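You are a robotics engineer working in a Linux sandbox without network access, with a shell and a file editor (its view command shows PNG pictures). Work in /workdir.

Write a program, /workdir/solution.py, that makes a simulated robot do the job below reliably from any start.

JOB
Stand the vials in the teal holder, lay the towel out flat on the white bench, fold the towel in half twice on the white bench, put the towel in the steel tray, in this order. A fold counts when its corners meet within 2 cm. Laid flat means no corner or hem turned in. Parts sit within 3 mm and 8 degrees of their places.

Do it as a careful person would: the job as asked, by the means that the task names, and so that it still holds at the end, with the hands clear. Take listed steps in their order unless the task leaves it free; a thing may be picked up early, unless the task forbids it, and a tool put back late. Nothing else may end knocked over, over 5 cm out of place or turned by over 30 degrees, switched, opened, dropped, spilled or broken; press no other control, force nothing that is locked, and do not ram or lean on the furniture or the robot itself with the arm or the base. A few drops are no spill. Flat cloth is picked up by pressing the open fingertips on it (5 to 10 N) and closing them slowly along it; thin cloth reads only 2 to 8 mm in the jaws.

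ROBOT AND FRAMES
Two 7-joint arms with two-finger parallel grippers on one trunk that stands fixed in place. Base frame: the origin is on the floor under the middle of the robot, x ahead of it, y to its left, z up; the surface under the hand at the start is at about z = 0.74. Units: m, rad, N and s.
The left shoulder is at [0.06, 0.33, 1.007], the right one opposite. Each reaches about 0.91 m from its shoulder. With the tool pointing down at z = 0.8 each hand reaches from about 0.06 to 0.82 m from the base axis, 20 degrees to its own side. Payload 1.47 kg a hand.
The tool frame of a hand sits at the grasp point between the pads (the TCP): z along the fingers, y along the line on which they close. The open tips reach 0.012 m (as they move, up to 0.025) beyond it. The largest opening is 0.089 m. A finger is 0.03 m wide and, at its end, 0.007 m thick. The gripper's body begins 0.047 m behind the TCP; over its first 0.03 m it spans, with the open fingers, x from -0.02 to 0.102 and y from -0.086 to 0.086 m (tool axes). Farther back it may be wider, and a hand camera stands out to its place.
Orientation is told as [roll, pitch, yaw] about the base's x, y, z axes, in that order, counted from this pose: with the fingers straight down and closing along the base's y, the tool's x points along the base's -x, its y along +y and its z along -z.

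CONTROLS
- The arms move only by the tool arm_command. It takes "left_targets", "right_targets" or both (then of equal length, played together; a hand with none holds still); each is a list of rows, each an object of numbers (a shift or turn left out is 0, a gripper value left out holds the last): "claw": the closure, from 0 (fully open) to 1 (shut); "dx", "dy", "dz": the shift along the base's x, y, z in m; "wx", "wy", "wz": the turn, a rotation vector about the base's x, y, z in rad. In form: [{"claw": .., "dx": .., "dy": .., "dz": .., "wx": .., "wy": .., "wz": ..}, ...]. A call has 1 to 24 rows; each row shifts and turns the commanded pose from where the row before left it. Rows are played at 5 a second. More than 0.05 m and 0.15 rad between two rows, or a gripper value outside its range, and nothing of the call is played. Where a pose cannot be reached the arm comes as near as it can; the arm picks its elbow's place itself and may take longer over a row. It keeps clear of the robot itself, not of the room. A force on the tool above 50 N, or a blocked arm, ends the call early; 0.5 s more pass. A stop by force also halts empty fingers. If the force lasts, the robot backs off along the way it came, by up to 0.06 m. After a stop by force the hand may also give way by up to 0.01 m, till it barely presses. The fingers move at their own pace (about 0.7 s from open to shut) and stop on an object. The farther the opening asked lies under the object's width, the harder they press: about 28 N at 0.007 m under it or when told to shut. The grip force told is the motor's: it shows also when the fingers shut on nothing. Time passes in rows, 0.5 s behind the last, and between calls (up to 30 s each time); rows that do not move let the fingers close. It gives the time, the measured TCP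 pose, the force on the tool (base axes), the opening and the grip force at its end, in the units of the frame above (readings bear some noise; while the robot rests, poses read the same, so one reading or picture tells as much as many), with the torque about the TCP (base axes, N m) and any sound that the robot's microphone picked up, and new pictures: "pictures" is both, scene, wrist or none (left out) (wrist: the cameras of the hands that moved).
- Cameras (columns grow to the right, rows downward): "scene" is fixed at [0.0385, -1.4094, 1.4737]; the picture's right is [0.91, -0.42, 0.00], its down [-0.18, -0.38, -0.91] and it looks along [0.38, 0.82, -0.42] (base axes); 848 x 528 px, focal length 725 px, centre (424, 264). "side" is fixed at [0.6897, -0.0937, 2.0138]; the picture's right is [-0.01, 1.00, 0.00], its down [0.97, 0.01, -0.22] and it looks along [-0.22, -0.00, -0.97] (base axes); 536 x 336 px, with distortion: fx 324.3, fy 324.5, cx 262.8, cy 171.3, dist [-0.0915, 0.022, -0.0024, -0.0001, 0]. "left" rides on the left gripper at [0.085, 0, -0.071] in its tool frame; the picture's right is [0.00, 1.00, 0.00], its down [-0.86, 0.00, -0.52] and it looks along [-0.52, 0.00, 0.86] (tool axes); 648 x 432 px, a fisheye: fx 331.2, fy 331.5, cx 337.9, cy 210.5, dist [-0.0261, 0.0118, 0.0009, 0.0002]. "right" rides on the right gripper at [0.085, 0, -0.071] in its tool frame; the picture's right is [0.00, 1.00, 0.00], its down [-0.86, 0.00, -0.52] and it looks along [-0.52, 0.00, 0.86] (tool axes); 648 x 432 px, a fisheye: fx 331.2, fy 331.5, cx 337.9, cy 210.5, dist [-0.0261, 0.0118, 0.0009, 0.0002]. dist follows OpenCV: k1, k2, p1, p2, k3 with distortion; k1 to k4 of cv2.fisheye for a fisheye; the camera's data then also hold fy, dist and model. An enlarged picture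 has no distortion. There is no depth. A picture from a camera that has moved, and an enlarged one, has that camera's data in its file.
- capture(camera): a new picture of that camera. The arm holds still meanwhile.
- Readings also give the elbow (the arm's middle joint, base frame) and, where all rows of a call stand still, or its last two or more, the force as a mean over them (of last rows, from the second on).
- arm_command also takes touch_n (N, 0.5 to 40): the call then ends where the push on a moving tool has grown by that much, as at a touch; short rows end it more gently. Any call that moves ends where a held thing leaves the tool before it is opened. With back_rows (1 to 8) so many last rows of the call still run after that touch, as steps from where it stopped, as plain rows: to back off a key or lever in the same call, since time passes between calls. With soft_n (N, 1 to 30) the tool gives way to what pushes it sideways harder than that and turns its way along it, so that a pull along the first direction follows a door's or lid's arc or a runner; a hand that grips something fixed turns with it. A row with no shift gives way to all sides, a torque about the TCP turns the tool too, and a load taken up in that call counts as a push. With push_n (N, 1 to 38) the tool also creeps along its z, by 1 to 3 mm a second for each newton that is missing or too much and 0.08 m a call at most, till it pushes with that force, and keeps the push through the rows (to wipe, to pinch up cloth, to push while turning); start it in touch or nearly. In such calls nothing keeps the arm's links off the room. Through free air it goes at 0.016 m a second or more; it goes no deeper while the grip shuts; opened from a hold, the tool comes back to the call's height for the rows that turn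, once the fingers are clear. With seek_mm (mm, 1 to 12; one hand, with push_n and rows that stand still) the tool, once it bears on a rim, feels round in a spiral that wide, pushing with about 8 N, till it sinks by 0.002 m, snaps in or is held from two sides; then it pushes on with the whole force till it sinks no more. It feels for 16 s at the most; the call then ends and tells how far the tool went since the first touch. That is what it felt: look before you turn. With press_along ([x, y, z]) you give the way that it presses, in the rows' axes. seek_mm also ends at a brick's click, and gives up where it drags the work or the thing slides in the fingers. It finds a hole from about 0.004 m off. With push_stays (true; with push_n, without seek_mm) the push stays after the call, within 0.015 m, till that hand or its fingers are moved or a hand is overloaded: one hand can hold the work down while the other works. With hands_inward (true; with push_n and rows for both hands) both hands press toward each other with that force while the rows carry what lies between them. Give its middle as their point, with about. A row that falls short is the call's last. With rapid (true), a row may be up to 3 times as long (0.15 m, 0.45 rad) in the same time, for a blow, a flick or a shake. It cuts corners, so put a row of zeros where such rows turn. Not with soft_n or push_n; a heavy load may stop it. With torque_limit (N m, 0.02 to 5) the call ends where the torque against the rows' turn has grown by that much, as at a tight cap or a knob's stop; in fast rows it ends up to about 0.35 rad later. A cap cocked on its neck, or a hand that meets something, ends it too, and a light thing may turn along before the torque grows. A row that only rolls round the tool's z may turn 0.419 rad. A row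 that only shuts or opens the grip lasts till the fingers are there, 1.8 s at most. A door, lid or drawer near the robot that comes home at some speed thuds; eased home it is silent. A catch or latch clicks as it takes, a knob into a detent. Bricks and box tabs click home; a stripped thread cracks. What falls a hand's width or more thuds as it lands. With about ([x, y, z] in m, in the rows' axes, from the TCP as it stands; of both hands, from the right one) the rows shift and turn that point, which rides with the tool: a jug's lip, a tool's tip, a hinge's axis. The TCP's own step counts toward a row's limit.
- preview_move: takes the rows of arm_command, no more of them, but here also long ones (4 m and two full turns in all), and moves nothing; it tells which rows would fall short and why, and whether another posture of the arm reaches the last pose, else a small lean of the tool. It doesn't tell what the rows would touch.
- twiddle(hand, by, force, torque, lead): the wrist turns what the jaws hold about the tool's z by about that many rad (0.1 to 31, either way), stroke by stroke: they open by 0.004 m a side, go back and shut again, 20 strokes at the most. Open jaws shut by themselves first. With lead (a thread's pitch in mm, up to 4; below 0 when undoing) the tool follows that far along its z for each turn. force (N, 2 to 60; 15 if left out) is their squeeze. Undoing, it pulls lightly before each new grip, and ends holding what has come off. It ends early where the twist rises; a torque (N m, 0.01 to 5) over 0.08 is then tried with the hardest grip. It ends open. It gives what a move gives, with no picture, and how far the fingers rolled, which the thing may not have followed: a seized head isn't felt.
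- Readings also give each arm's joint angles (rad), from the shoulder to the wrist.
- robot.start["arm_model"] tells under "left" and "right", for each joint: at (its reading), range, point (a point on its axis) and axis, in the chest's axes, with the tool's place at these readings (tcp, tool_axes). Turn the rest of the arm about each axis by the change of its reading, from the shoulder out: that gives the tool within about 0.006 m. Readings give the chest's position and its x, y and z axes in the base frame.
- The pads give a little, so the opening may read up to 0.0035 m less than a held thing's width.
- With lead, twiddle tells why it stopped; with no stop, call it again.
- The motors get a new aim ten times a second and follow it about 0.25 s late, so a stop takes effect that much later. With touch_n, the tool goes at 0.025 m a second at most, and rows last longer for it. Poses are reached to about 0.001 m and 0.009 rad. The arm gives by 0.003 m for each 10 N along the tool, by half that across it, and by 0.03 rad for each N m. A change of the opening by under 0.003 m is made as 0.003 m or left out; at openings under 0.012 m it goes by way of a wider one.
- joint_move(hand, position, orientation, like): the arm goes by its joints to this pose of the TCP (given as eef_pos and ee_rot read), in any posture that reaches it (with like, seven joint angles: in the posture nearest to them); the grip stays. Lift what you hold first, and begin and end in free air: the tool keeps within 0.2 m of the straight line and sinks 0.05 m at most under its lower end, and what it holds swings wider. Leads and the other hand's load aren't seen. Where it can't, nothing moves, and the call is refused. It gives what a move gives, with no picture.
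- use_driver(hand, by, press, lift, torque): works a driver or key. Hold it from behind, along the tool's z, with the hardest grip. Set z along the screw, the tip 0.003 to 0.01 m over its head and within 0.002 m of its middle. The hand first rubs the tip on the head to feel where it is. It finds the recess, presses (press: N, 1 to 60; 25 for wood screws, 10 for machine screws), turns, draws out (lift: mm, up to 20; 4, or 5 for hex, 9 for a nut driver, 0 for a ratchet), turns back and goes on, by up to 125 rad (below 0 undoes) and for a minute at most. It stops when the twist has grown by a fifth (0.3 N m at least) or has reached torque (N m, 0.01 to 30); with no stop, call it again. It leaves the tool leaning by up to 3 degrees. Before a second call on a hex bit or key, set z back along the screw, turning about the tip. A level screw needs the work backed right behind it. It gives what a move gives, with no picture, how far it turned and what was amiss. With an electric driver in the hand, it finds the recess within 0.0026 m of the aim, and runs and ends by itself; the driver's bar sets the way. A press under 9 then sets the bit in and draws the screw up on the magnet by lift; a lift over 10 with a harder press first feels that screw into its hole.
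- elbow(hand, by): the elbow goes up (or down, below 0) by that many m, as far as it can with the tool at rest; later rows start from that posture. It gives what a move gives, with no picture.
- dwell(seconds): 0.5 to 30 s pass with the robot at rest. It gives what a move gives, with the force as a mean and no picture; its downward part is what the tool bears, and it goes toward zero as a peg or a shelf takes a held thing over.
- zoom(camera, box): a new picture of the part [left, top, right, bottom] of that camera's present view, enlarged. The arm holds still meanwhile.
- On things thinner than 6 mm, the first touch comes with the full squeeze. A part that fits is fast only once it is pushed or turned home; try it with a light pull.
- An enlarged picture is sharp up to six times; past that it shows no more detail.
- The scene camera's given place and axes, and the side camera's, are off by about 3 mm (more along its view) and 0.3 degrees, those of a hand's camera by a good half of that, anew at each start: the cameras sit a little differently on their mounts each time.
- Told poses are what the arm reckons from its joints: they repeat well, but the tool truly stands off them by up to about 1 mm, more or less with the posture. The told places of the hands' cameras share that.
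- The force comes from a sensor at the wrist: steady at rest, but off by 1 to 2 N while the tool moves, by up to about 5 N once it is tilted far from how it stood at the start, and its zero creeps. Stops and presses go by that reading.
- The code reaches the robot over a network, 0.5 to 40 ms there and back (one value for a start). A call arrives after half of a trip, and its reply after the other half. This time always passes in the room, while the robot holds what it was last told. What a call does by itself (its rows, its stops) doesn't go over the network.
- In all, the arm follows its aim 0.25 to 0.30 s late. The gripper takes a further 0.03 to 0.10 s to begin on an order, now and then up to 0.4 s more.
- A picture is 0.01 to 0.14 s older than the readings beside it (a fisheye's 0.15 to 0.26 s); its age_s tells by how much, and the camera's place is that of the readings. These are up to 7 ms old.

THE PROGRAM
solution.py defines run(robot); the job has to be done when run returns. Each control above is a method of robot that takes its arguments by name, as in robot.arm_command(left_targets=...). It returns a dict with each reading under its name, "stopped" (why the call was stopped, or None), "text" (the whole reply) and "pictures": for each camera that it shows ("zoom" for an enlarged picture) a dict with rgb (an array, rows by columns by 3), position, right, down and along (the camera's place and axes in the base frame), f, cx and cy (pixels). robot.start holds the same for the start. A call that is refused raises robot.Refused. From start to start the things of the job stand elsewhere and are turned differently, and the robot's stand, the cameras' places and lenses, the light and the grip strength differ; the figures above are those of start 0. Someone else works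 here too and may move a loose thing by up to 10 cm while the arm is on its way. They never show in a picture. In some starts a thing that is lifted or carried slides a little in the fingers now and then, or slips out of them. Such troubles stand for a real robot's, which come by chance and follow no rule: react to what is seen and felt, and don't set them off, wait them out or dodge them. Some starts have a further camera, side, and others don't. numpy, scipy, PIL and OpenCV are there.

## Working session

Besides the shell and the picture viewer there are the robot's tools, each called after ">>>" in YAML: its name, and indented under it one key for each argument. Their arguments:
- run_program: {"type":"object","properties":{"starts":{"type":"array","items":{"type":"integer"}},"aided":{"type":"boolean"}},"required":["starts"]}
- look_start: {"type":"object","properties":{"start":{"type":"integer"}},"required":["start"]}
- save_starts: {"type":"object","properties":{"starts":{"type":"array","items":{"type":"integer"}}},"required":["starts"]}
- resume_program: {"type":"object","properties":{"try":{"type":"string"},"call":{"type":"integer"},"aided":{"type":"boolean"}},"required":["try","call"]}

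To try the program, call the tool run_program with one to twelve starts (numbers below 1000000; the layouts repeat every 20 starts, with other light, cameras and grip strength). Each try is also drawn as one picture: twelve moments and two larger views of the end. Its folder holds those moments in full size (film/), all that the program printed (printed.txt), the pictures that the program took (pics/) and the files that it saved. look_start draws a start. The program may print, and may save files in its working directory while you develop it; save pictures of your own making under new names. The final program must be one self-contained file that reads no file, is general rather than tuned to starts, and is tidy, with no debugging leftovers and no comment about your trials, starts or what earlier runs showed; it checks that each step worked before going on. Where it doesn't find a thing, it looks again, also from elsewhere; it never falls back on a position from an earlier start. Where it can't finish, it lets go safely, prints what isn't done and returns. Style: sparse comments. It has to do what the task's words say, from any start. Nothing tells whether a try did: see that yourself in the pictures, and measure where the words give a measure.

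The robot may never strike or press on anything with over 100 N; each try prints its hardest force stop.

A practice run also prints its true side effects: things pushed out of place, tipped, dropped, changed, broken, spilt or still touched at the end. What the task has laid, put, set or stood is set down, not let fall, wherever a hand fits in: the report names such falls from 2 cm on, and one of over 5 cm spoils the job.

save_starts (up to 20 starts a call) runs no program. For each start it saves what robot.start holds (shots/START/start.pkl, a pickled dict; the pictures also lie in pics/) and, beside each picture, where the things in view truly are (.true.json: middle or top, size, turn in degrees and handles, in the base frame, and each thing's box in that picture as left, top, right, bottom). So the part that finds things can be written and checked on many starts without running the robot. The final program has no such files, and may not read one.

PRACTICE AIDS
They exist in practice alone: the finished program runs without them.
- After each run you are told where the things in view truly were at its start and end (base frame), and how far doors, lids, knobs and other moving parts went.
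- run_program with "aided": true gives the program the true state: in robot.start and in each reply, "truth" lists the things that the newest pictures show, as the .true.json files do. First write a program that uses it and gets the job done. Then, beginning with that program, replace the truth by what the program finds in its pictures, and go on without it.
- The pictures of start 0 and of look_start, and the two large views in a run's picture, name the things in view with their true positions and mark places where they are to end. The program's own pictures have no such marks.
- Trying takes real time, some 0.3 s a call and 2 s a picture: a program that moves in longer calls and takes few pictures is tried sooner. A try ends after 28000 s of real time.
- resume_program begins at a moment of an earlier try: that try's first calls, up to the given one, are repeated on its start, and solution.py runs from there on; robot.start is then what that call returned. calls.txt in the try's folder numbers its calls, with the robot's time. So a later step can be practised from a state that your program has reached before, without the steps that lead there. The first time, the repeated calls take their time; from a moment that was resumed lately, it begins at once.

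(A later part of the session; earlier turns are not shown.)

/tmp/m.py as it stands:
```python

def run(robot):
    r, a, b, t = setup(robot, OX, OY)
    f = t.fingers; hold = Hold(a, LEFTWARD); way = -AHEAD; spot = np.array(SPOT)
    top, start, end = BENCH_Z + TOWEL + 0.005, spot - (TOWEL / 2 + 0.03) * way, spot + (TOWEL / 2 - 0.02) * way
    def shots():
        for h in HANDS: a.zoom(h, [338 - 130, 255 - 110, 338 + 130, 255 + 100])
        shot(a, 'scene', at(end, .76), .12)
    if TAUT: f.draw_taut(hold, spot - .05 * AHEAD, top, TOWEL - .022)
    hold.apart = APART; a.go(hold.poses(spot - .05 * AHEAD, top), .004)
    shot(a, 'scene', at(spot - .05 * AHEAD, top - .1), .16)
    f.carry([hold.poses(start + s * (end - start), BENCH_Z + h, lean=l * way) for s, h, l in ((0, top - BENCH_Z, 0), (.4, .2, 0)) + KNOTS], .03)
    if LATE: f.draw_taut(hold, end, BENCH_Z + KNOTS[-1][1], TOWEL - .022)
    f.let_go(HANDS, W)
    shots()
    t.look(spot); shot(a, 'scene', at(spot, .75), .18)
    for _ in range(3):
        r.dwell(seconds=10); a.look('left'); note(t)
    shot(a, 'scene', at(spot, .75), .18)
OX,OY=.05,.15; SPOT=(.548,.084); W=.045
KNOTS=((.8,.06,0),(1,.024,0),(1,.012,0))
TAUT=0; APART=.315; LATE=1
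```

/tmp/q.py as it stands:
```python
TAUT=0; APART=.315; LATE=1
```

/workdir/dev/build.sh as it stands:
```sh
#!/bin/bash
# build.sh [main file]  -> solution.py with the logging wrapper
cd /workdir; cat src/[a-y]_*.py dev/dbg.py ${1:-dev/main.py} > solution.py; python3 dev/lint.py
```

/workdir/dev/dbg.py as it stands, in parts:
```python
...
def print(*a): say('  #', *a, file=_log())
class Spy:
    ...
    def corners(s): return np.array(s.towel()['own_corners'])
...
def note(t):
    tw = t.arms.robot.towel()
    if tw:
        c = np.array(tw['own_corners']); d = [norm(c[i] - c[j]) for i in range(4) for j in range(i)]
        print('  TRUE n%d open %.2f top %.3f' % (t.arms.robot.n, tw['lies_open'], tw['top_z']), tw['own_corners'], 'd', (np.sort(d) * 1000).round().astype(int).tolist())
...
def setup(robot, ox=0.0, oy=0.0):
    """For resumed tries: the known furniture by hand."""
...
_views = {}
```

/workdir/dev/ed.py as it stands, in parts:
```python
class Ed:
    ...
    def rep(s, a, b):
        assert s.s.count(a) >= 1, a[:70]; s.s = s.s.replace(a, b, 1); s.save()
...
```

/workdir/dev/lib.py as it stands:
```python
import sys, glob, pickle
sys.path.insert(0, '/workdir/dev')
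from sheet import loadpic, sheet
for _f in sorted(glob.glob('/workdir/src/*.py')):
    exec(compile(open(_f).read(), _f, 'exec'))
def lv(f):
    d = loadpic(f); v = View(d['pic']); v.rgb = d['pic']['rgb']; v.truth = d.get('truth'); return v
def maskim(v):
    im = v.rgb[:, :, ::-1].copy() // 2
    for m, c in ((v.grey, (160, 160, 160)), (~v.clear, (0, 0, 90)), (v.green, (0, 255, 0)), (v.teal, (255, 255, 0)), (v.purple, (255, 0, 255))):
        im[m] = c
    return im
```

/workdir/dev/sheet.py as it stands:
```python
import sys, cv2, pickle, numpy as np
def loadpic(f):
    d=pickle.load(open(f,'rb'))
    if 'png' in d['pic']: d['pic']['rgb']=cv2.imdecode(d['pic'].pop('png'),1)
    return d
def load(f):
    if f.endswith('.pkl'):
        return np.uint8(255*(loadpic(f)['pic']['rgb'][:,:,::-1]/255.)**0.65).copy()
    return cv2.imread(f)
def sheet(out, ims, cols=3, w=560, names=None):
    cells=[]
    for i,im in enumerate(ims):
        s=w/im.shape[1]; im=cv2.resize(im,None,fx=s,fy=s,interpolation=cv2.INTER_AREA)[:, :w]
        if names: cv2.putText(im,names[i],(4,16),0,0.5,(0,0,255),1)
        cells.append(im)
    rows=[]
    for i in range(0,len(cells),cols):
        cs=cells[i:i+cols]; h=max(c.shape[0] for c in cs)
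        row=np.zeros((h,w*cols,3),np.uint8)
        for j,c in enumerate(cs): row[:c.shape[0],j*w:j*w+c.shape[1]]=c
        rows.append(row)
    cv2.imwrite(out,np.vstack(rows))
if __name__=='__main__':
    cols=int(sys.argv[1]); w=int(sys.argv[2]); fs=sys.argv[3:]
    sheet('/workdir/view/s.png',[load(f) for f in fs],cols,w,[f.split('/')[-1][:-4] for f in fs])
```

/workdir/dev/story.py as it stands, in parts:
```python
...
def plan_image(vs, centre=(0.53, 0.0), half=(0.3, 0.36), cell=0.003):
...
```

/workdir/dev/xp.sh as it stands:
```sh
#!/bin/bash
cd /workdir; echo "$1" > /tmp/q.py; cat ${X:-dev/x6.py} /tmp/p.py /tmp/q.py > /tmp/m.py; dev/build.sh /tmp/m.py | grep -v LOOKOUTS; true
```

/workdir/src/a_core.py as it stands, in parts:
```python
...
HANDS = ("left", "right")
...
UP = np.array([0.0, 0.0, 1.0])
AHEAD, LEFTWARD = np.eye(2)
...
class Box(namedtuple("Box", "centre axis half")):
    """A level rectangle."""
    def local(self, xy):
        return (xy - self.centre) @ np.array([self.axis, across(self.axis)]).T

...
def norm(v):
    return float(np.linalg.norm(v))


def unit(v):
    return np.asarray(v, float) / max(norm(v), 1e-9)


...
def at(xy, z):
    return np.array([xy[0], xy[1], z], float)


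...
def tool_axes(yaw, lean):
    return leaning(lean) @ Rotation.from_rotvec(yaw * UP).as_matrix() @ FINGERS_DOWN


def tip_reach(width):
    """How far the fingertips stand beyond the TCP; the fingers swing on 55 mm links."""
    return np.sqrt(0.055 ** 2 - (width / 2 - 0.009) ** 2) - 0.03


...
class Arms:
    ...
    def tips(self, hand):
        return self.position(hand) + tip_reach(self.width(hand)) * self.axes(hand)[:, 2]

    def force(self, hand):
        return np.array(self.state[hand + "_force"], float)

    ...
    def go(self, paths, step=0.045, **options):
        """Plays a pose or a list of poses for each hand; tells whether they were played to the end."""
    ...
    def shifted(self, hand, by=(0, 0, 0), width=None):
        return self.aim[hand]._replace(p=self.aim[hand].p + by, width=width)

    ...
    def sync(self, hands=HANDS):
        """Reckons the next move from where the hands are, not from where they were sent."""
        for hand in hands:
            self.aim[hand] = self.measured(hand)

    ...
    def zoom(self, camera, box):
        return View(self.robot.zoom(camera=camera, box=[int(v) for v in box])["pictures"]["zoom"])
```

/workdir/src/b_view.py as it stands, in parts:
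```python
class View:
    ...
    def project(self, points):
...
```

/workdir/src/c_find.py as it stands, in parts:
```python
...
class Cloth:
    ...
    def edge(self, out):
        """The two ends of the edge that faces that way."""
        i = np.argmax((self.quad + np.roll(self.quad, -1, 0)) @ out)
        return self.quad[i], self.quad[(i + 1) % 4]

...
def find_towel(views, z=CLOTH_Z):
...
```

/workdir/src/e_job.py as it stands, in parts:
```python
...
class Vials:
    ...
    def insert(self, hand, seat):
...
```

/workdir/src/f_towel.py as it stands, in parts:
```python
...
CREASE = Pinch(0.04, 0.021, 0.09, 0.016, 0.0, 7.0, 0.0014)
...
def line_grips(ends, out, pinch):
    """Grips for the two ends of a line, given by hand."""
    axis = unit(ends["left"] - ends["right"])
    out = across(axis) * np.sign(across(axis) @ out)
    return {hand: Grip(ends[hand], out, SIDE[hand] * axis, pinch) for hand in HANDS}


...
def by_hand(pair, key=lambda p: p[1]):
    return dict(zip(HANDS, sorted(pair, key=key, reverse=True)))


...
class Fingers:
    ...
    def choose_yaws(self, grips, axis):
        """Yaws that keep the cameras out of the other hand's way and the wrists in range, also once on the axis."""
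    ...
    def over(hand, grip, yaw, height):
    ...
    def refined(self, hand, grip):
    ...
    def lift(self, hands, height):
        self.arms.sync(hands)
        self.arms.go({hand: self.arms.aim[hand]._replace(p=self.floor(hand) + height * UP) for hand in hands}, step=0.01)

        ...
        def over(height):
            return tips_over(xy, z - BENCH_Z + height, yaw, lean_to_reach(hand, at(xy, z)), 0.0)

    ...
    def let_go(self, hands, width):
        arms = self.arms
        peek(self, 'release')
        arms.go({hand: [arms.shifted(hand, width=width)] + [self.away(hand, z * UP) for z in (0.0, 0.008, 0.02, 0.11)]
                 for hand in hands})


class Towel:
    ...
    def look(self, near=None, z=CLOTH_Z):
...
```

View /workdir/view/s.png

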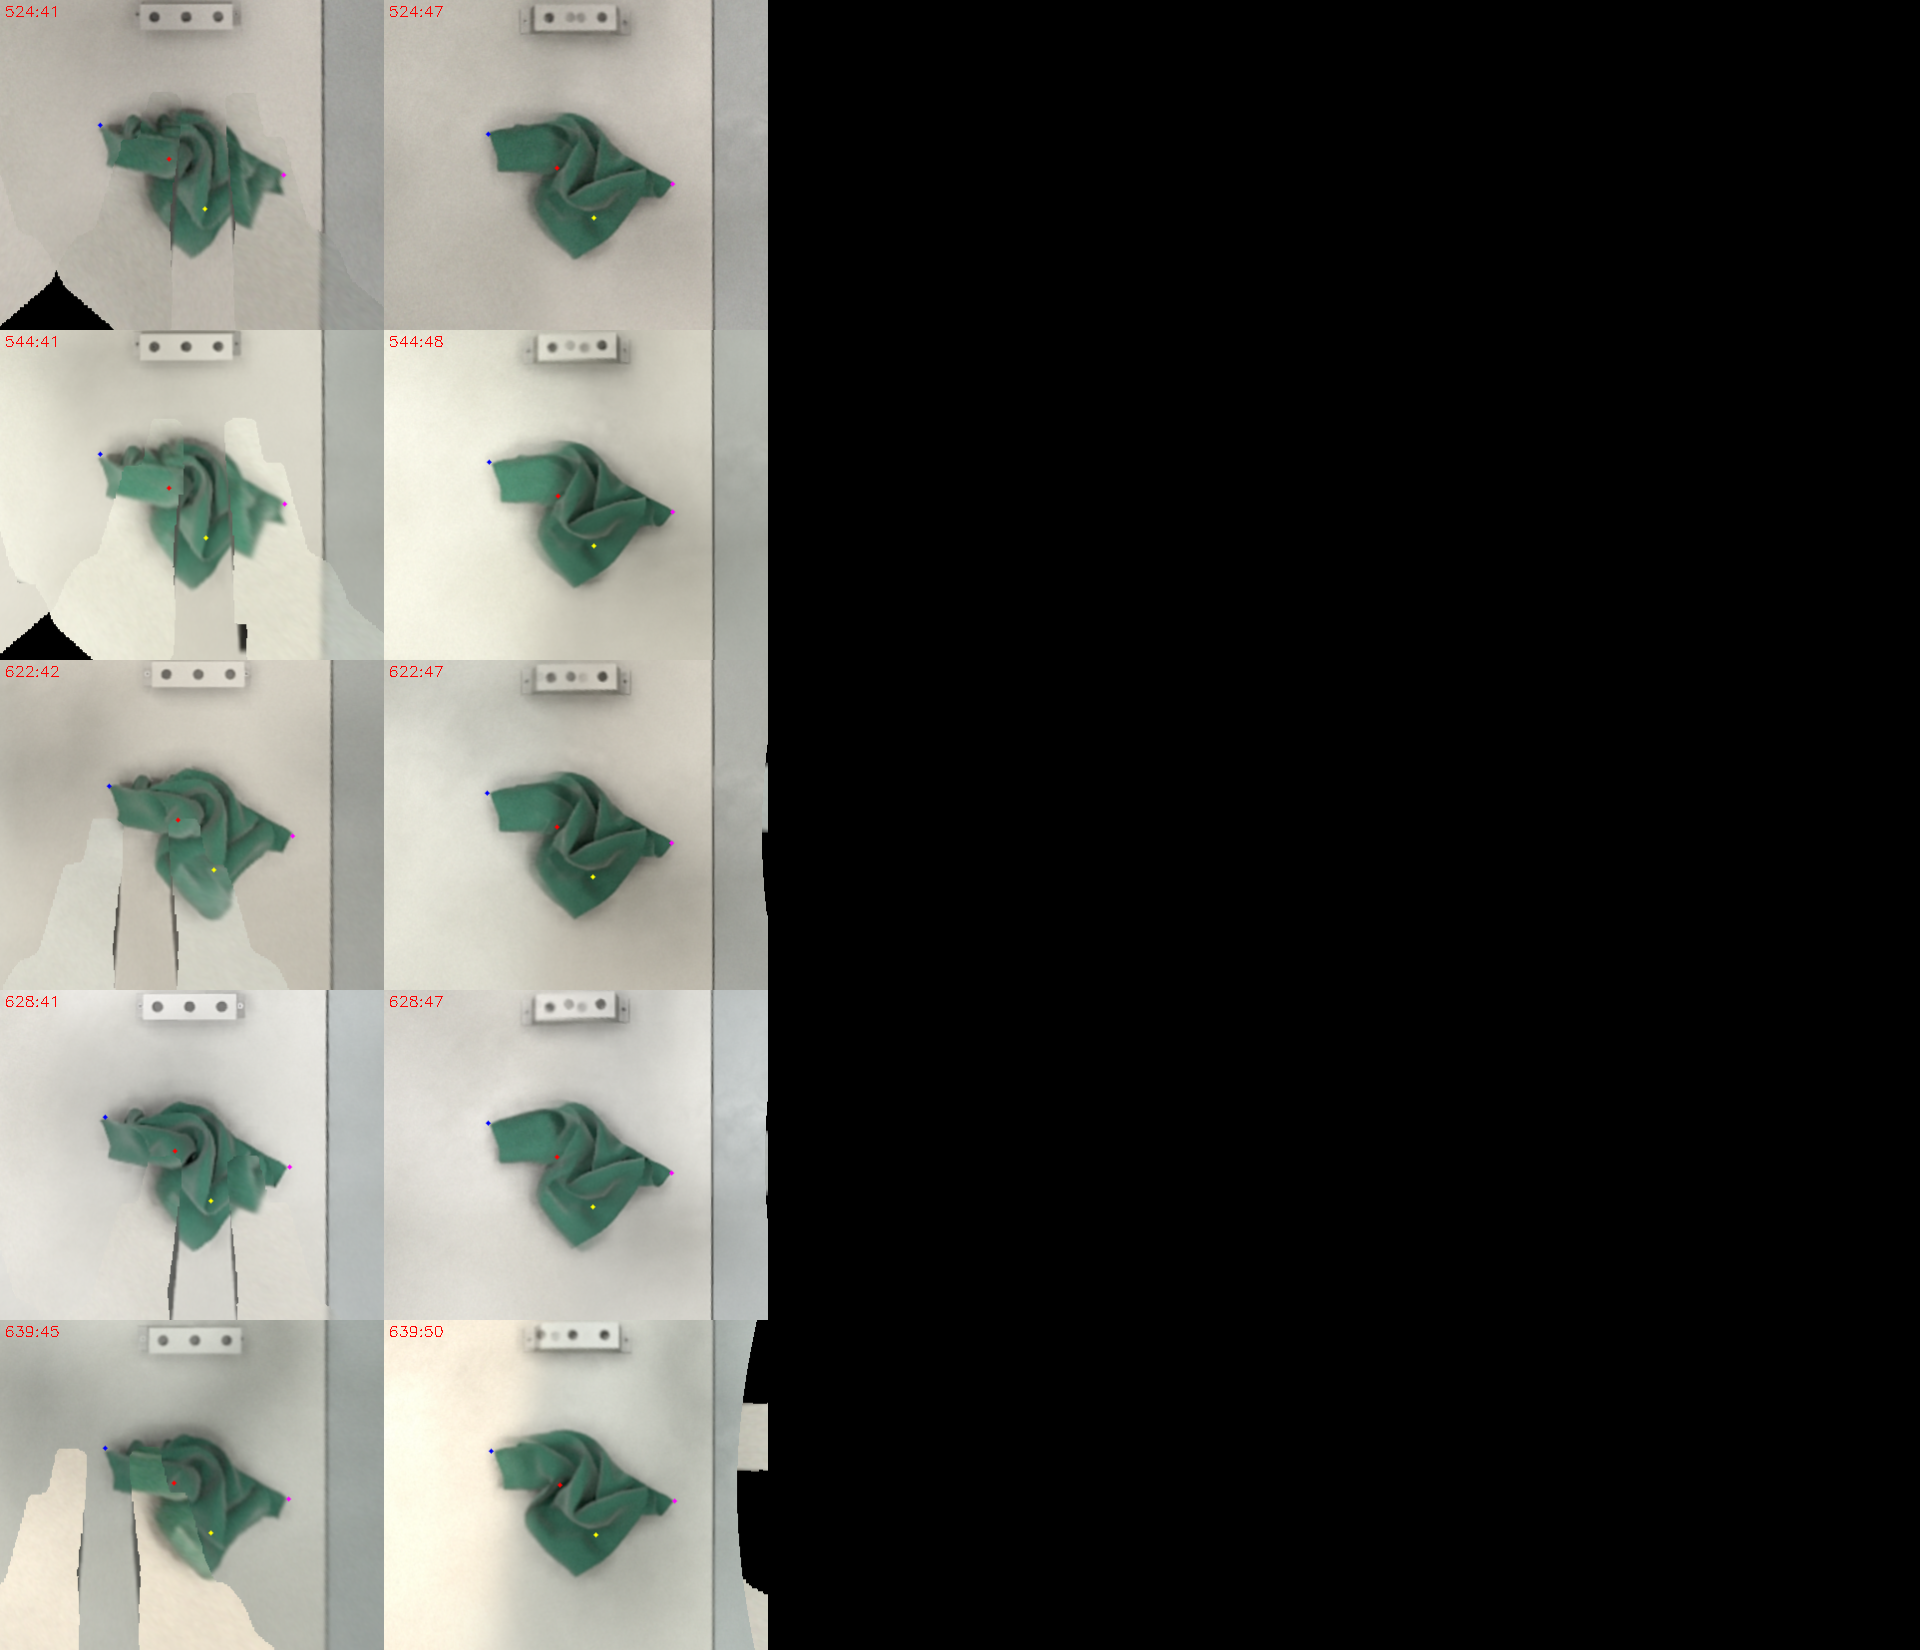

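```bash
cd /workdir && cat > dev/bulge.py <<'E'
# after the first diagonal lay: candidate pairs, their length, bulge, and whether both are true neighbouring corners
exec(open('/workdir/dev/story.py').read().split("if __name__")[0])
ims=[];names=[]
for d in sys.argv[1:]:
    t=open(d+'/log.txt').read().split('== fold_once')[0]
    for n in re.findall(r'TRUE n(\d+) open 0.[345]',t):
        n=int(n)
        if not os.path.exists('%s/p%03d_left.pkl'%(d,n-1)): continue
        vs=[lv('%s/p%03d_left.pkl'%(d,n-1)),lv('%s/p%03d_right.pkl'%(d,n))]; c=find_towel(vs)
        T=np.array([x for x in vs[1].truth if x['name']=='towel'][0]['own_corners'])[:,:2]; out=[]
        for a,b in itertools.combinations(c.corners(),2):
            v=Box(a.p,unit(b.p-a.p),None).local(c.outline)[:,1]; L=norm(a.p-b.p); bulge=min(v.max(),-v.min())
            ia,ib=[np.linalg.norm(T-p.p,axis=1) for p in (a,b)]
            true=max(ia.min(),ib.min())<.02 and (ia.argmin()-ib.argmin())%2==1
            if .25<L<.376 and bulge<.06: out.append('%s%d%d L%d b%d a%.1f/%.1f'%('*' if true else ' ',ia.argmin(),ib.argmin(),L*1e3,bulge*1e3,a.angle,b.angle))
        print(d[5:8],d[-3:],n,*out,sep=' | ')
        if os.environ.get('PIC'): ims.append(plan_image(vs,c.box.centre,(.2,.26),.52/320)); names.append(d[-3:]+':%d'%n)
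if ims: sheet('/workdir/view/s.png',ims,4,320,names)
E
PIC=1 python3 dev/bulge.py runs/080_start524 runs/085_start544 runs/093_start622 runs/093_start628 runs/093_start639; python3 dev/bulge.py runs/093_start6{20,21,24,25,26,31,35,44,59}
```

```text
080 | 524 | 67 | *30 L345 b26 a1.7/1.7 |  01 L256 b40 a1.7/2.4 |  03 L338 b55 a1.7/2.4 |  13 L364 b14 a2.4/2.4
080 | 524 | 85 | *10 L268 b2 a1.2/1.7 | *30 L339 b10 a1.3/1.7
085 | 544 | 68 | *03 L339 b31 a1.5/1.6 |  01 L253 b53 a1.5/2.3 |  13 L336 b3 a2.3/2.3
085 | 544 | 87 | *30 L339 b14 a1.4/1.6 |  01 L292 b44 a1.6/2.6
093 | 622 | 69 | *03 L341 b25 a1.6/1.9 |  01 L262 b19 a1.6/2.3 |  13 L369 b52 a1.6/2.4 |  13 L365 b23 a2.3/2.4
093 | 622 | 89 | *30 L341 b5 a1.1/1.7 |  31 L369 b4 a1.1/2.2 | *10 L275 b8 a1.3/1.7
093 | 628 | 67 | *03 L341 b27 a1.5/1.6 |  01 L255 b34 a1.5/2.5 |  13 L346 b52 a1.8/2.5 |  13 L325 b18 a2.5/2.5
093 | 628 | 87 | *30 L344 b19 a0.8/1.9 |  01 L258 b36 a1.9/2.5
093 | 628 | 109 | *30 L342 b9 a0.7/1.7 |  01 L294 b37 a1.7/1.9 |  01 L274 b10 a1.7/2.4
093 | 628 | 135 |  32 L265 b37 a1.2/2.3
093 | 628 | 151 | *30 L331 b15 a1.1/1.7 |  31 L363 b4 a1.1/1.9 |  01 L296 b50 a1.7/1.9 |  01 L288 b29 a1.7/2.2
093 | 639 | 71 |  32 L333 b36 a1.5/2.4 | *30 L295 b24 a1.5/2.6 |  30 L291 b55 a2.3/2.6
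093 | 639 | 92 | *30 L331 b11 a0.8/1.7 | *01 L319 b6 a1.7/1.7
093 | 620 | 67 | *30 L336 b3 a1.6/1.7 |  13 L368 b56 a1.6/2.4 |  31 L355 b32 a2.4/2.6
093 | 621 | 69 | *30 L334 b2 a1.5/1.7 |  03 L331 b48 a1.7/2.3 |  01 L274 b58 a1.7/2.5 |  31 L357 b7 a2.3/2.5
093 | 624 | 67 | *30 L346 b12 a1.5/1.6 | *01 L280 b15 a1.6/1.6 |  03 L346 b56 a1.6/2.4 |  13 L369 b20 a1.6/2.4
093 | 625 | 73 | *30 L336 b4 a1.5/1.6 |  03 L332 b41 a1.6/2.3 |  01 L264 b33 a1.6/2.5 |  31 L370 b20 a2.3/2.5
093 | 626 | 67 | *30 L332 b2 a1.6/1.7 |  13 L354 b12 a1.7/2.5 |  13 L358 b56 a2.3/2.5
093 | 631 | 66 | *30 L340 b6 a1.6/1.9 |  01 L252 b47 a1.9/2.2 |  03 L337 b55 a1.9/2.5 |  13 L367 b24 a1.9/2.5 |  13 L337 b3 a2.2/2.5
093 | 635 | 69 | *30 L339 b2 a1.6/1.7 |  31 L366 b38 a1.6/2.2 |  03 L338 b53 a1.7/2.5 |  13 L356 b30 a2.0/2.5 |  13 L329 b8 a2.2/2.5
093 | 644 | 69 | *30 L343 b7 a1.6/1.7 |  01 L274 b41 a1.7/2.2 |  03 L343 b41 a1.7/2.3 |  01 L254 b14 a1.7/2.4 |  13 L352 b2 a2.2/2.3 |  31 L375 b34 a2.3/2.4
093 | 659 | 70 | *30 L339 b7 a1.4/1.7 | *01 L252 b5 a1.7/1.7 |  01 L256 b42 a1.7/2.4
```

View /workdir/view/s.png

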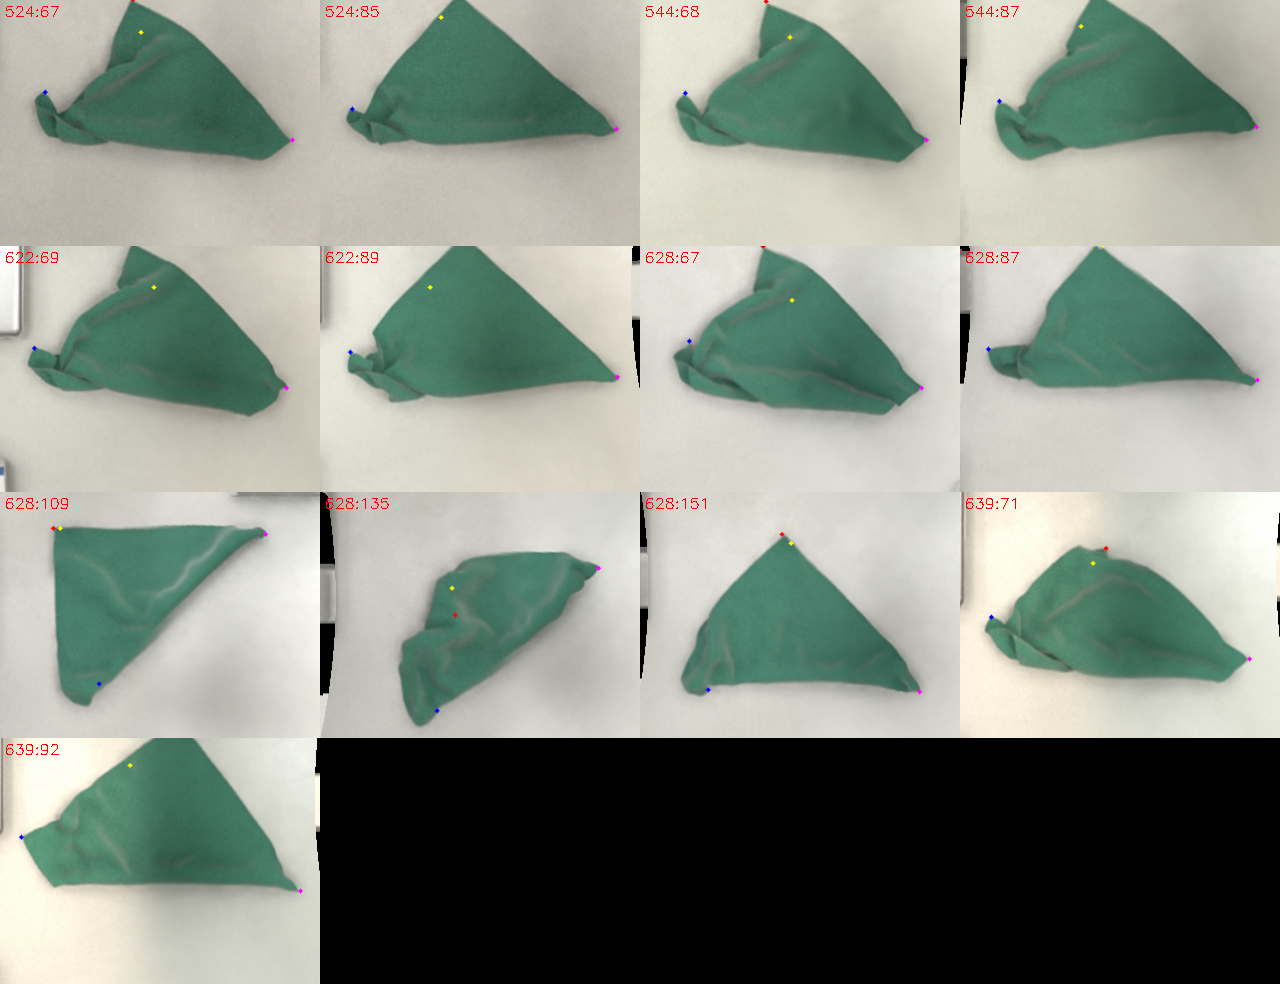

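```bash
cd /workdir && cat dev/ed.py && cp -r src old/src093 && cat dev/x20.py && cat > dev/x25.py <<'E'

def run(robot):
    r, a, b, t = setup(robot, OX, OY)
    f = t.fingers; H = 'right'
    t.cloth = find_towel([a.look(h) for h in HANDS]); note(t)
    def shots():
        u = _views.setdefault('scene', None) or a.look('scene'); _views['scene'] = u
        u = u.project(a.tips(H) - [0, 0, 0.005]); a.zoom('scene', [u[0] - 27, u[1] - 22, u[0] + 27, u[1] + 22]); note(t)
    for bite, drag, width, tilt, inset in TRIES:
        pinch = CREASE._replace(bite=bite, width=width, tilt=tilt, inset=inset, firm=0.00141)
        g = line_grips(by_hand(t.cloth.edge(-AHEAD)), -AHEAD, CREASE)[H]
        yaw = f.choose_yaws({H: g}, LEFTWARD)[H]
        a.go({H: [f.over(H, g, yaw, h) for h in (.14, .085, .085)]})
        g = f.refined(H, g)._replace(pinch=pinch); a.sync([H])
        a.go({H: [f.over(H, g, yaw, h) for h in (0.05, 0.02, 0.009, 0.004, -0.0007)]})
        for _ in range(4):
            e = a.force(H)[2] - PRESS
            if abs(e) < 1.5: break
            a.go({H: a.shifted(H, e * 0.0005 * UP)})
        shots()
        a.go({H: a.shifted(H, at(-drag * g.out, 0.0))}, step=0.003)
        shots()
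        for share in (0.62, 0.32, 0.0):
            a.go({H: a.shifted(H, width=share * width)}); shots()
        f.lift([H], LIFT); shots(); print('RESULT', bite, drag, a.width(H))
        if a.width(H) > .0033:
            f.lift([H], .045); shots(); print('RESULT high', a.width(H)); break
        f.lift([H], .006); f.let_go([H], .03); t.look()
E
cat > /tmp/p.py <<'E'
OX=.05;OY=.15;PRESS=7;LIFT=.014
E
X=dev/x25.py dev/xp.sh "TRIES=[(.021,.008,.04,.09,.016)]*3"
```

```text
class Ed:
    def __init__(s, p): s.p = '/workdir/' + p; s.s = open(s.p).read()
    def rep(s, a, b):
        assert s.s.count(a) >= 1, a[:70]; s.s = s.s.replace(a, b, 1); s.save()
    def between(s, a, b, new):
        i = s.s.index(a); j = s.s.index(b, i) if b else len(s.s); s.s = s.s[:i] + new + s.s[j:]; s.save()
    def save(s): open(s.p, 'w').write(s.s)

def run(robot):
    global CREASE, PEEK
    r, a, b, t = setup(robot, OX, OY)
    f = t.fingers
    CREASE = PIN
    t.look(np.array([.57 + OX / 3, 0.01]))
    c0 = r.corners()
    sv = a.look('scene')
    def shot():
        if SHOTS: a.zoom('right', [338 - 110, 255 - 110, 338 + 110, 255 + 40])
    def close(self, grips):
        arms = self.arms; g = grips['right']
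        for _ in range(4):
            e = arms.force('right')[2] - g.pinch.press
            if abs(e) < 1.5: break
            arms.go({'right': arms.shifted('right', e * 0.0005 * UP)})
        shot(); w0 = g.pinch.width; out = ['M%s' % np.round(arms.state['right_moment'], 3)[:2]]
        if DRAG: arms.go({'right': arms.shifted('right', at(-DRAG * g.out, 0))}, step=.003); shot()
        for share in SHARES:
            w = share * g.pinch.width
            arms.go({'right': arms.shifted('right', at(ASYM * (w0 - w) / 2 * g.out, RISE * (w0 - w)), width=w)}); w0 = w
            out.append('%.1f/g%.0f/F%.0f/M%.2f' % (1000 * arms.width('right'), arms.state['right_grip_force'], arms.force('right')[2], arms.state['right_moment'][1])); shot()
        say(*out)
    Fingers.close = close
    grips = line_grips(by_hand(t.cloth.edge(-AHEAD)), -AHEAD, CREASE)
    f.take({'right': grips['right']})
    way = -grips['right'].out; left = across(way); held, yaw = a.tips('right')[:2], a.aim['right'].yaw
    a.go({'right': [tips_at(at(held + forward * way + 0.004 * left, BENCH_Z + height), yaw, 0.25 * way + tilt * left)
                  for forward, height, tilt in ((0.004, 0.025, 0.12), (0.01, 0.045, 0.2))]}, step=0.01)
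    a.zoom('right', [338 - 110, 255 - 110, 338 + 110, 255 + 40])
    u = sv.project(a.tips('right') + [.03, .04, -0.02]); a.zoom('scene', [u[0] - 54, u[1] - 40, u[0] + 54, u[1] + 40])
    d = (r.corners() - c0) * 1000; o = np.argsort(c0[:, 2])
    say('w %.1f' % (1000 * a.width('right')), 'bottom', d[o[:2]].mean(0).round(), 'top-bottom', (d[o[2:]].mean(0) - d[o[:2]].mean(0)).round())
unused shot
```

>>> resume_program:
  try: "093_start639"
  call: 177
  aided: true

```text
start 639: the program ran to its end; ended at 381 s after 65 calls; force stops 0; side effects: none; picture: runs/094_start639/film.png
truly, at the start (base frame, m): spore vial middle [0.311, 0.39, 0.774], turned -90.0 degrees; spore vial middle [0.311, 0.345, 0.774], turned -90.0 degrees; spore vial middle [0.311, 0.3, 0.774], turned -90.0 degrees; towel middle [0.523, 0.34, 0.761], its own corners [[0.523, 0.318, 0.741], [0.473, 0.217, 0.75], [0.596, 0.371, 0.741], [0.546, 0.486, 0.741]], 24% lying open; white bench top [0.593, 0.045, 0.74], turned -90.0 degrees; tray top [0.477, -0.265, 0.744], turned -90.0 degrees; steel tray middle [0.459, -0.265, 0.76], turned -90.0 degrees; funnel lid middle [0.324, 0.775, 0.752], turned -90.0 degrees
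truly, at the end (base frame, m): spore vial middle [0.333, -0.219, 0.774], turned -91.0 degrees; spore vial middle [0.332, -0.264, 0.774], turned -91.0 degrees; spore vial middle [0.332, -0.309, 0.774], turned -118.0 degrees; towel middle [0.569, 0.051, 0.744], its own corners [[0.637, 0.149, 0.744], [0.631, 0.146, 0.749], [0.638, 0.151, 0.741], [0.642, 0.151, 0.742]], 26% lying open; white bench top [0.593, 0.045, 0.74], turned -90.0 degrees; tray top [0.476, -0.265, 0.744], turned -90.0 degrees; steel tray middle [0.458, -0.265, 0.76], turned -90.0 degrees
```

```bash
cd /workdir && grep -E "RESULT|TRUE" runs/094_start639/log.txt | sed 's/.*top//' | cut -c1-200 | awk '{print}' | sed 's/\[\[.*\]\]//' | tr '\n' ' '; echo; python3 dev/sheet.py 6 310 runs/094_start639/p*_zoom.pkl
```

```text
 0.755  d [2, 4, 5, 7, 10, 12]  0.754  d [2, 4, 5, 7, 10, 12]  0.754  d [3, 4, 6, 7, 10, 13]  0.753  d [3, 4, 6, 7, 10, 12]  0.754  d [3, 4, 6, 6, 9, 12]  0.752  d [4, 4, 5, 6, 9, 12]  0.753  d [4, 4, 5, 7, 10, 13]   # RESULT 0.021 0.008 0.0  0.753  d [4, 4, 5, 7, 10, 13]  0.752  d [4, 4, 5, 7, 10, 13]  0.752  d [4, 4, 5, 7, 10, 12]  0.752  d [4, 4, 5, 6, 10, 12]  0.754  d [4, 4, 6, 7, 10, 13]  0.756  d [4, 4, 6, 7, 10, 13]  0.753  d [4, 4, 5, 8, 11, 13]   # RESULT 0.021 0.008 0.0  0.753  d [4, 4, 5, 8, 11, 13]  0.753  d [4, 4, 5, 8, 11, 13]  0.754  d [4, 4, 6, 8, 12, 14]  0.754  d [4, 5, 7, 8, 12, 14]  0.755  d [4, 4, 7, 8, 12, 14]  0.758  d [4, 4, 6, 9, 12, 14]  0.763  d [4, 4, 6, 9, 12, 15]   # RESULT 0.021 0.008 0.0016  0.760  d [4, 4, 6, 8, 12, 14] 
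```

View /workdir/view/s.png

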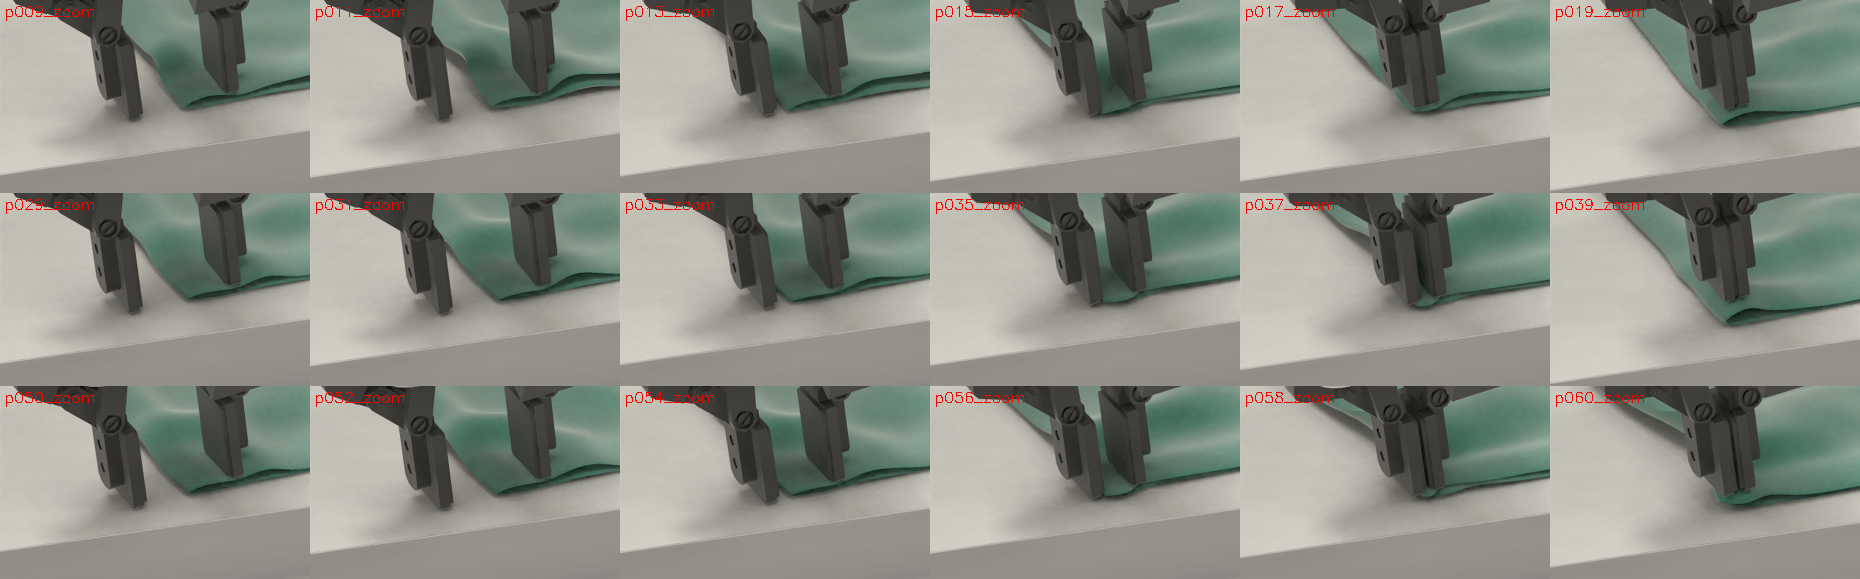

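```bash
cd /workdir && python3 - <<'E'
import sys; sys.path.insert(0,'dev')
from ed import Ed
e=Ed('dev/x25.py')
e.rep("for bite, drag, width, tilt, inset in TRIES","for bite, drag, width, tilt, inset, more in TRIES")
e.rep("""            a.go({H: a.shifted(H, width=share * width)}); shots()
""","""            a.go({H: a.shifted(H, width=share * width)})
            if more and share > .5:
                m = a.aim[H]; w = a.width(H); A = tool_axes(m.yaw, m.lean); lean = m.lean - more * g.out; B = tool_axes(m.yaw, lean)
                q = np.array([0, -np.sign(A[:2, 1] @ g.out) * (w / 2), tip_reach(w)])
                a.go({H: m._replace(p=m.p + A @ q - B @ q, lean=lean)})
            shots()
""")
E
X=dev/x25.py dev/xp.sh "TRIES=[(.021,.008,.04,.09,.016,.15),(.033,.0,.046,.09,.016,.0)]"
```

```text
unused shot
```

>>> resume_program:
  try: "093_start639"
  call: 177
  aided: true

```text
start 639: the program ran to its end; ended at 340 s after 22 calls; force stops 0; side effects: ac towel is still touched; picture: runs/095_start639/film.png
truly, at the start (base frame, m): spore vial middle [0.311, 0.39, 0.774], turned -90.0 degrees; spore vial middle [0.311, 0.345, 0.774], turned -90.0 degrees; spore vial middle [0.311, 0.3, 0.774], turned -90.0 degrees; towel middle [0.523, 0.34, 0.761], its own corners [[0.523, 0.318, 0.741], [0.473, 0.217, 0.75], [0.596, 0.371, 0.741], [0.546, 0.486, 0.741]], 24% lying open; white bench top [0.593, 0.045, 0.74], turned -90.0 degrees; tray top [0.477, -0.265, 0.744], turned -90.0 degrees; steel tray middle [0.459, -0.265, 0.76], turned -90.0 degrees; funnel lid middle [0.324, 0.775, 0.752], turned -90.0 degrees
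truly, at the end (base frame, m): spore vial middle [0.333, -0.219, 0.774], turned -91.0 degrees; spore vial middle [0.332, -0.264, 0.774], turned -91.0 degrees; spore vial middle [0.332, -0.309, 0.774], turned -118.0 degrees; towel middle [0.562, 0.054, 0.75], its own corners [[0.634, 0.142, 0.745], [0.63, 0.142, 0.749], [0.639, 0.148, 0.741], [0.643, 0.147, 0.742]], 24% lying open; white bench top [0.593, 0.045, 0.74], turned -90.0 degrees; tray top [0.476, -0.265, 0.744], turned -90.0 degrees; steel tray middle [0.458, -0.265, 0.76], turned -90.0 degrees
```

```bash
cd /workdir && cat > dev/r25.sh <<'E'
cd /workdir; for d in "$@"; do grep -E "RESULT|TRUE" $d/log.txt | sed 's/.*top//; s/\[\[.*\]\]//; s/ *d \[.*, /:/; s/\]//' | tr '\n' ' '; echo; done; python3 dev/sheet.py 7 270 $(for d in "$@"; do ls $d/p*_zoom.pkl; done)
E
bash dev/r25.sh runs/095*
```

```text
 0.755:12  0.753:12  0.754:13  0.752:13  0.757:12  0.760:15  0.766:15   # RESULT 0.021 0.008 0.0039  0.799:16   # RESULT high 0.0039 
```

View /workdir/view/s.png

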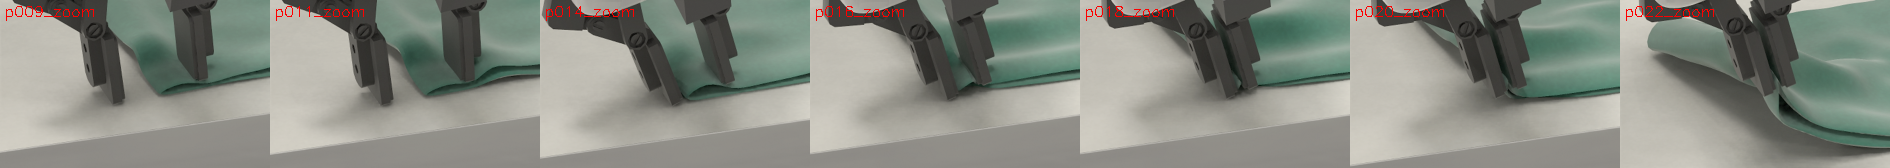

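```bash
cd /workdir; X=dev/x25.py dev/xp.sh "TRIES=[(.021,.0,.04,.09,.016,.15)]*2"
```

```text
unused shot
```

>>> resume_program:
  try: "093_start639"
  call: 177
  aided: true

```text
start 639: the program ran to its end; ended at 364 s after 42 calls; force stops 0; side effects: ac towel is still touched; picture: runs/096_start639/film.png
truly, at the start (base frame, m): spore vial middle [0.311, 0.39, 0.774], turned -90.0 degrees; spore vial middle [0.311, 0.345, 0.774], turned -90.0 degrees; spore vial middle [0.311, 0.3, 0.774], turned -90.0 degrees; towel middle [0.523, 0.34, 0.761], its own corners [[0.523, 0.318, 0.741], [0.473, 0.217, 0.75], [0.596, 0.371, 0.741], [0.546, 0.486, 0.741]], 24% lying open; white bench top [0.593, 0.045, 0.74], turned -90.0 degrees; tray top [0.477, -0.265, 0.744], turned -90.0 degrees; steel tray middle [0.459, -0.265, 0.76], turned -90.0 degrees; funnel lid middle [0.324, 0.775, 0.752], turned -90.0 degrees
truly, at the end (base frame, m): spore vial middle [0.333, -0.219, 0.774], turned -91.0 degrees; spore vial middle [0.332, -0.264, 0.774], turned -91.0 degrees; spore vial middle [0.332, -0.309, 0.774], turned -118.0 degrees; towel middle [0.553, 0.048, 0.75], its own corners [[0.633, 0.126, 0.746], [0.627, 0.124, 0.75], [0.637, 0.139, 0.741], [0.641, 0.137, 0.742]], 25% lying open; white bench top [0.593, 0.045, 0.74], turned -90.0 degrees; tray top [0.476, -0.265, 0.744], turned -90.0 degrees; steel tray middle [0.458, -0.265, 0.76], turned -90.0 degrees
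```

```bash
cd /workdir && X=dev/x25.py dev/xp.sh "TRIES=[(.021,.008,.026,.2,.016,.0)]*2"
```

```text
unused shot
```

>>> resume_program:
  try: "093_start639"
  call: 177
  aided: true

```text
start 639: the program ran to its end; ended at 338 s after 20 calls; force stops 0; side effects: ac towel is still touched; picture: runs/097_start639/film.png
truly, at the start (base frame, m): spore vial middle [0.311, 0.39, 0.774], turned -90.0 degrees; spore vial middle [0.311, 0.345, 0.774], turned -90.0 degrees; spore vial middle [0.311, 0.3, 0.774], turned -90.0 degrees; towel middle [0.523, 0.34, 0.761], its own corners [[0.523, 0.318, 0.741], [0.473, 0.217, 0.75], [0.596, 0.371, 0.741], [0.546, 0.486, 0.741]], 24% lying open; white bench top [0.593, 0.045, 0.74], turned -90.0 degrees; tray top [0.477, -0.265, 0.744], turned -90.0 degrees; steel tray middle [0.459, -0.265, 0.76], turned -90.0 degrees; funnel lid middle [0.324, 0.775, 0.752], turned -90.0 degrees
truly, at the end (base frame, m): spore vial middle [0.333, -0.219, 0.774], turned -91.0 degrees; spore vial middle [0.332, -0.264, 0.774], turned -91.0 degrees; spore vial middle [0.332, -0.309, 0.774], turned -118.0 degrees; towel middle [0.568, 0.057, 0.751], its own corners [[0.639, 0.145, 0.745], [0.635, 0.145, 0.749], [0.642, 0.152, 0.741], [0.646, 0.151, 0.742]], 24% lying open; white bench top [0.593, 0.045, 0.74], turned -90.0 degrees; tray top [0.476, -0.265, 0.744], turned -90.0 degrees; steel tray middle [0.458, -0.265, 0.76], turned -90.0 degrees; box of autoclave pouches middle [0.864, -0.285, 0.765], turned -87.0 degrees
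```

```bash
cd /workdir && X=dev/x25.py dev/xp.sh "TRIES=[(.021,.008,.04,.09,.016,.11)]*2"
```

```text
unused shot
```

>>> resume_program:
  try: "093_start639"
  call: 177
  aided: true

```text
start 639: the program ran to its end; ended at 367 s after 46 calls; force stops 0; side effects: none; picture: runs/098_start639/film.png
truly, at the start (base frame, m): spore vial middle [0.311, 0.39, 0.774], turned -90.0 degrees; spore vial middle [0.311, 0.345, 0.774], turned -90.0 degrees; spore vial middle [0.311, 0.3, 0.774], turned -90.0 degrees; towel middle [0.523, 0.34, 0.761], its own corners [[0.523, 0.318, 0.741], [0.473, 0.217, 0.75], [0.596, 0.371, 0.741], [0.546, 0.486, 0.741]], 24% lying open; white bench top [0.593, 0.045, 0.74], turned -90.0 degrees; tray top [0.477, -0.265, 0.744], turned -90.0 degrees; steel tray middle [0.459, -0.265, 0.76], turned -90.0 degrees; funnel lid middle [0.324, 0.775, 0.752], turned -90.0 degrees
truly, at the end (base frame, m): spore vial middle [0.333, -0.219, 0.774], turned -91.0 degrees; spore vial middle [0.332, -0.264, 0.774], turned -91.0 degrees; spore vial middle [0.332, -0.309, 0.774], turned -118.0 degrees; towel middle [0.561, 0.048, 0.744], its own corners [[0.641, 0.129, 0.746], [0.636, 0.128, 0.75], [0.644, 0.14, 0.741], [0.648, 0.139, 0.742]], 27% lying open; white bench top [0.593, 0.045, 0.74], turned -90.0 degrees; tray top [0.476, -0.265, 0.744], turned -90.0 degrees; steel tray middle [0.458, -0.265, 0.76], turned -90.0 degrees
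```

```bash
cd /workdir && bash dev/r25.sh runs/09[5678]*; for d in runs/09[5678]*; do grep arm_command $d/log.txt | tail -7 | sed 's/.*R n//; s/ j7.*//' ; echo; done
```

```text
 0.755:12  0.753:12  0.754:13  0.752:13  0.757:12  0.760:15  0.766:15   # RESULT 0.021 0.008 0.0039  0.799:16   # RESULT high 0.0039 
 0.755:12  0.754:12  0.754:12  0.752:11  0.753:12  0.754:14  0.760:16   # RESULT 0.021 0.0 0.0008  0.763:16  0.755:16  0.755:16  0.755:17  0.755:17  0.756:18  0.765:20   # RESULT 0.021 0.0 0.0039  0.798:21   # RESULT high 0.0039 
 0.755:12  0.754:12  0.754:13  0.759:11  0.760:12  0.762:12  0.768:14   # RESULT 0.021 0.008 0.0052  0.802:14   # RESULT high 0.0052 
 0.755:12  0.754:12  0.754:13  0.753:13  0.758:11  0.754:14  0.755:14   # RESULT 0.021 0.008 0.0  0.753:13  0.753:13  0.753:13  0.753:13  0.753:14  0.755:17  0.760:18   # RESULT 0.021 0.008 0.0023  0.761:18 
3 [0.4992,-0.018,0.7661] r[-0.08,0.0,1.66] F[-3.5,-1.4,7.5] w0.0403 g2
1 [0.5022,-0.0176,0.7671] r[-0.1,-0.0,1.67] F[0.3,-0.1,6.4] w0.0247 g1
2 [0.4963,-0.0178,0.7676] r[-0.24,0.0,1.66] F[-4.9,-2.5,13.6] w0.0252 g2
1 [0.4972,-0.0183,0.7671] r[-0.24,-0.0,1.66] F[-3.9,-1.7,11.9] w0.0117 g5
1 [0.4986,-0.0186,0.7664] r[-0.25,-0.01,1.66] F[-0.8,-1.3,8.8] w0.0039 g28
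2 [0.4961,-0.0194,0.7741] r[-0.24,0.0,1.66] F[0.1,-0.7,-0.5] w0.0039 g27
4 [0.4965,-0.0198,0.8085] r[-0.23,0.0,1.66] F[0.4,-0.2,-0.2] w0.0039 g28

1 [0.485,-0.0238,0.7663] r[-0.09,-0.0,1.67] F[-1.5,-2.2,7.6] w0.0403 g2
1 [0.4856,-0.0229,0.7667] r[-0.1,-0.0,1.67] F[-0.3,-0.1,6.1] w0.0244 g0
2 [0.4803,-0.0231,0.7677] r[-0.24,0.0,1.67] F[-5.5,-3.0,14.3] w0.0252 g2
1 [0.4803,-0.023,0.7672] r[-0.24,-0.0,1.67] F[-5.6,-2.1,13.6] w0.0133 g2
1 [0.4808,-0.0224,0.7662] r[-0.24,-0.01,1.67] F[-3.9,-1.1,11.2] w0.0060 g12
2 [0.4807,-0.0246,0.7757] r[-0.24,0.0,1.67] F[1.4,0.3,0.2] w0.0039 g28
4 [0.4806,-0.0242,0.8088] r[-0.24,0.0,1.67] F[0.1,-0.1,-0.7] w0.0039 g28

1 [0.4962,-0.0191,0.7682] r[-0.2,0.0,1.67] F[-1.7,-2.0,6.3] w0.0255 g0
3 [0.5029,-0.0179,0.7682] r[-0.2,-0.0,1.67] F[-4.1,-1.4,6.9] w0.0260 g2
1 [0.5035,-0.0175,0.7672] r[-0.2,0.0,1.66] F[-2.8,-0.5,6.3] w0.0148 g1
1 [0.5051,-0.0178,0.7678] r[-0.21,0.0,1.66] F[-0.9,-0.3,5.3] w0.0091 g4
1 [0.5058,-0.0177,0.7693] r[-0.21,-0.0,1.66] F[-0.5,-1.1,7.6] w0.0065 g21
2 [0.5042,-0.0188,0.7754] r[-0.2,0.0,1.66] F[0.4,0.1,-0.4] w0.0052 g18
4 [0.5046,-0.0187,0.8097] r[-0.21,0.0,1.66] F[0.3,-0.2,-0.5] w0.0052 g18

1 [0.4847,-0.0223,0.768] r[-0.2,-0.01,1.62] F[-3.6,-1.4,12.5] w0.0252 g2
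1 [0.4834,-0.0223,0.767] r[-0.2,-0.01,1.62] F[-4.1,-1.1,10.8] w0.0120 g5
1 [0.4846,-0.0223,0.7664] r[-0.21,-0.01,1.62] F[-0.9,0.2,7.7] w0.0029 g28
2 [0.4835,-0.0238,0.7745] r[-0.2,-0.0,1.62] F[0.3,0.0,-0.4] w0.0023 g28
1 [0.4837,-0.0232,0.7707] r[-0.2,-0.0,1.62] F[0.1,-0.4,0.2] w0.0023 g28
6 [0.4829,-0.0236,0.8802] r[-0.2,-0.0,1.62] F[0.0,-0.2,-0.8] w0.0296 g0
8 [0.5645,-0.0993,1.141] r[-0.0,-0.0,1.57] F[0.3,-0.3,0.1] w0.0156 g0
```

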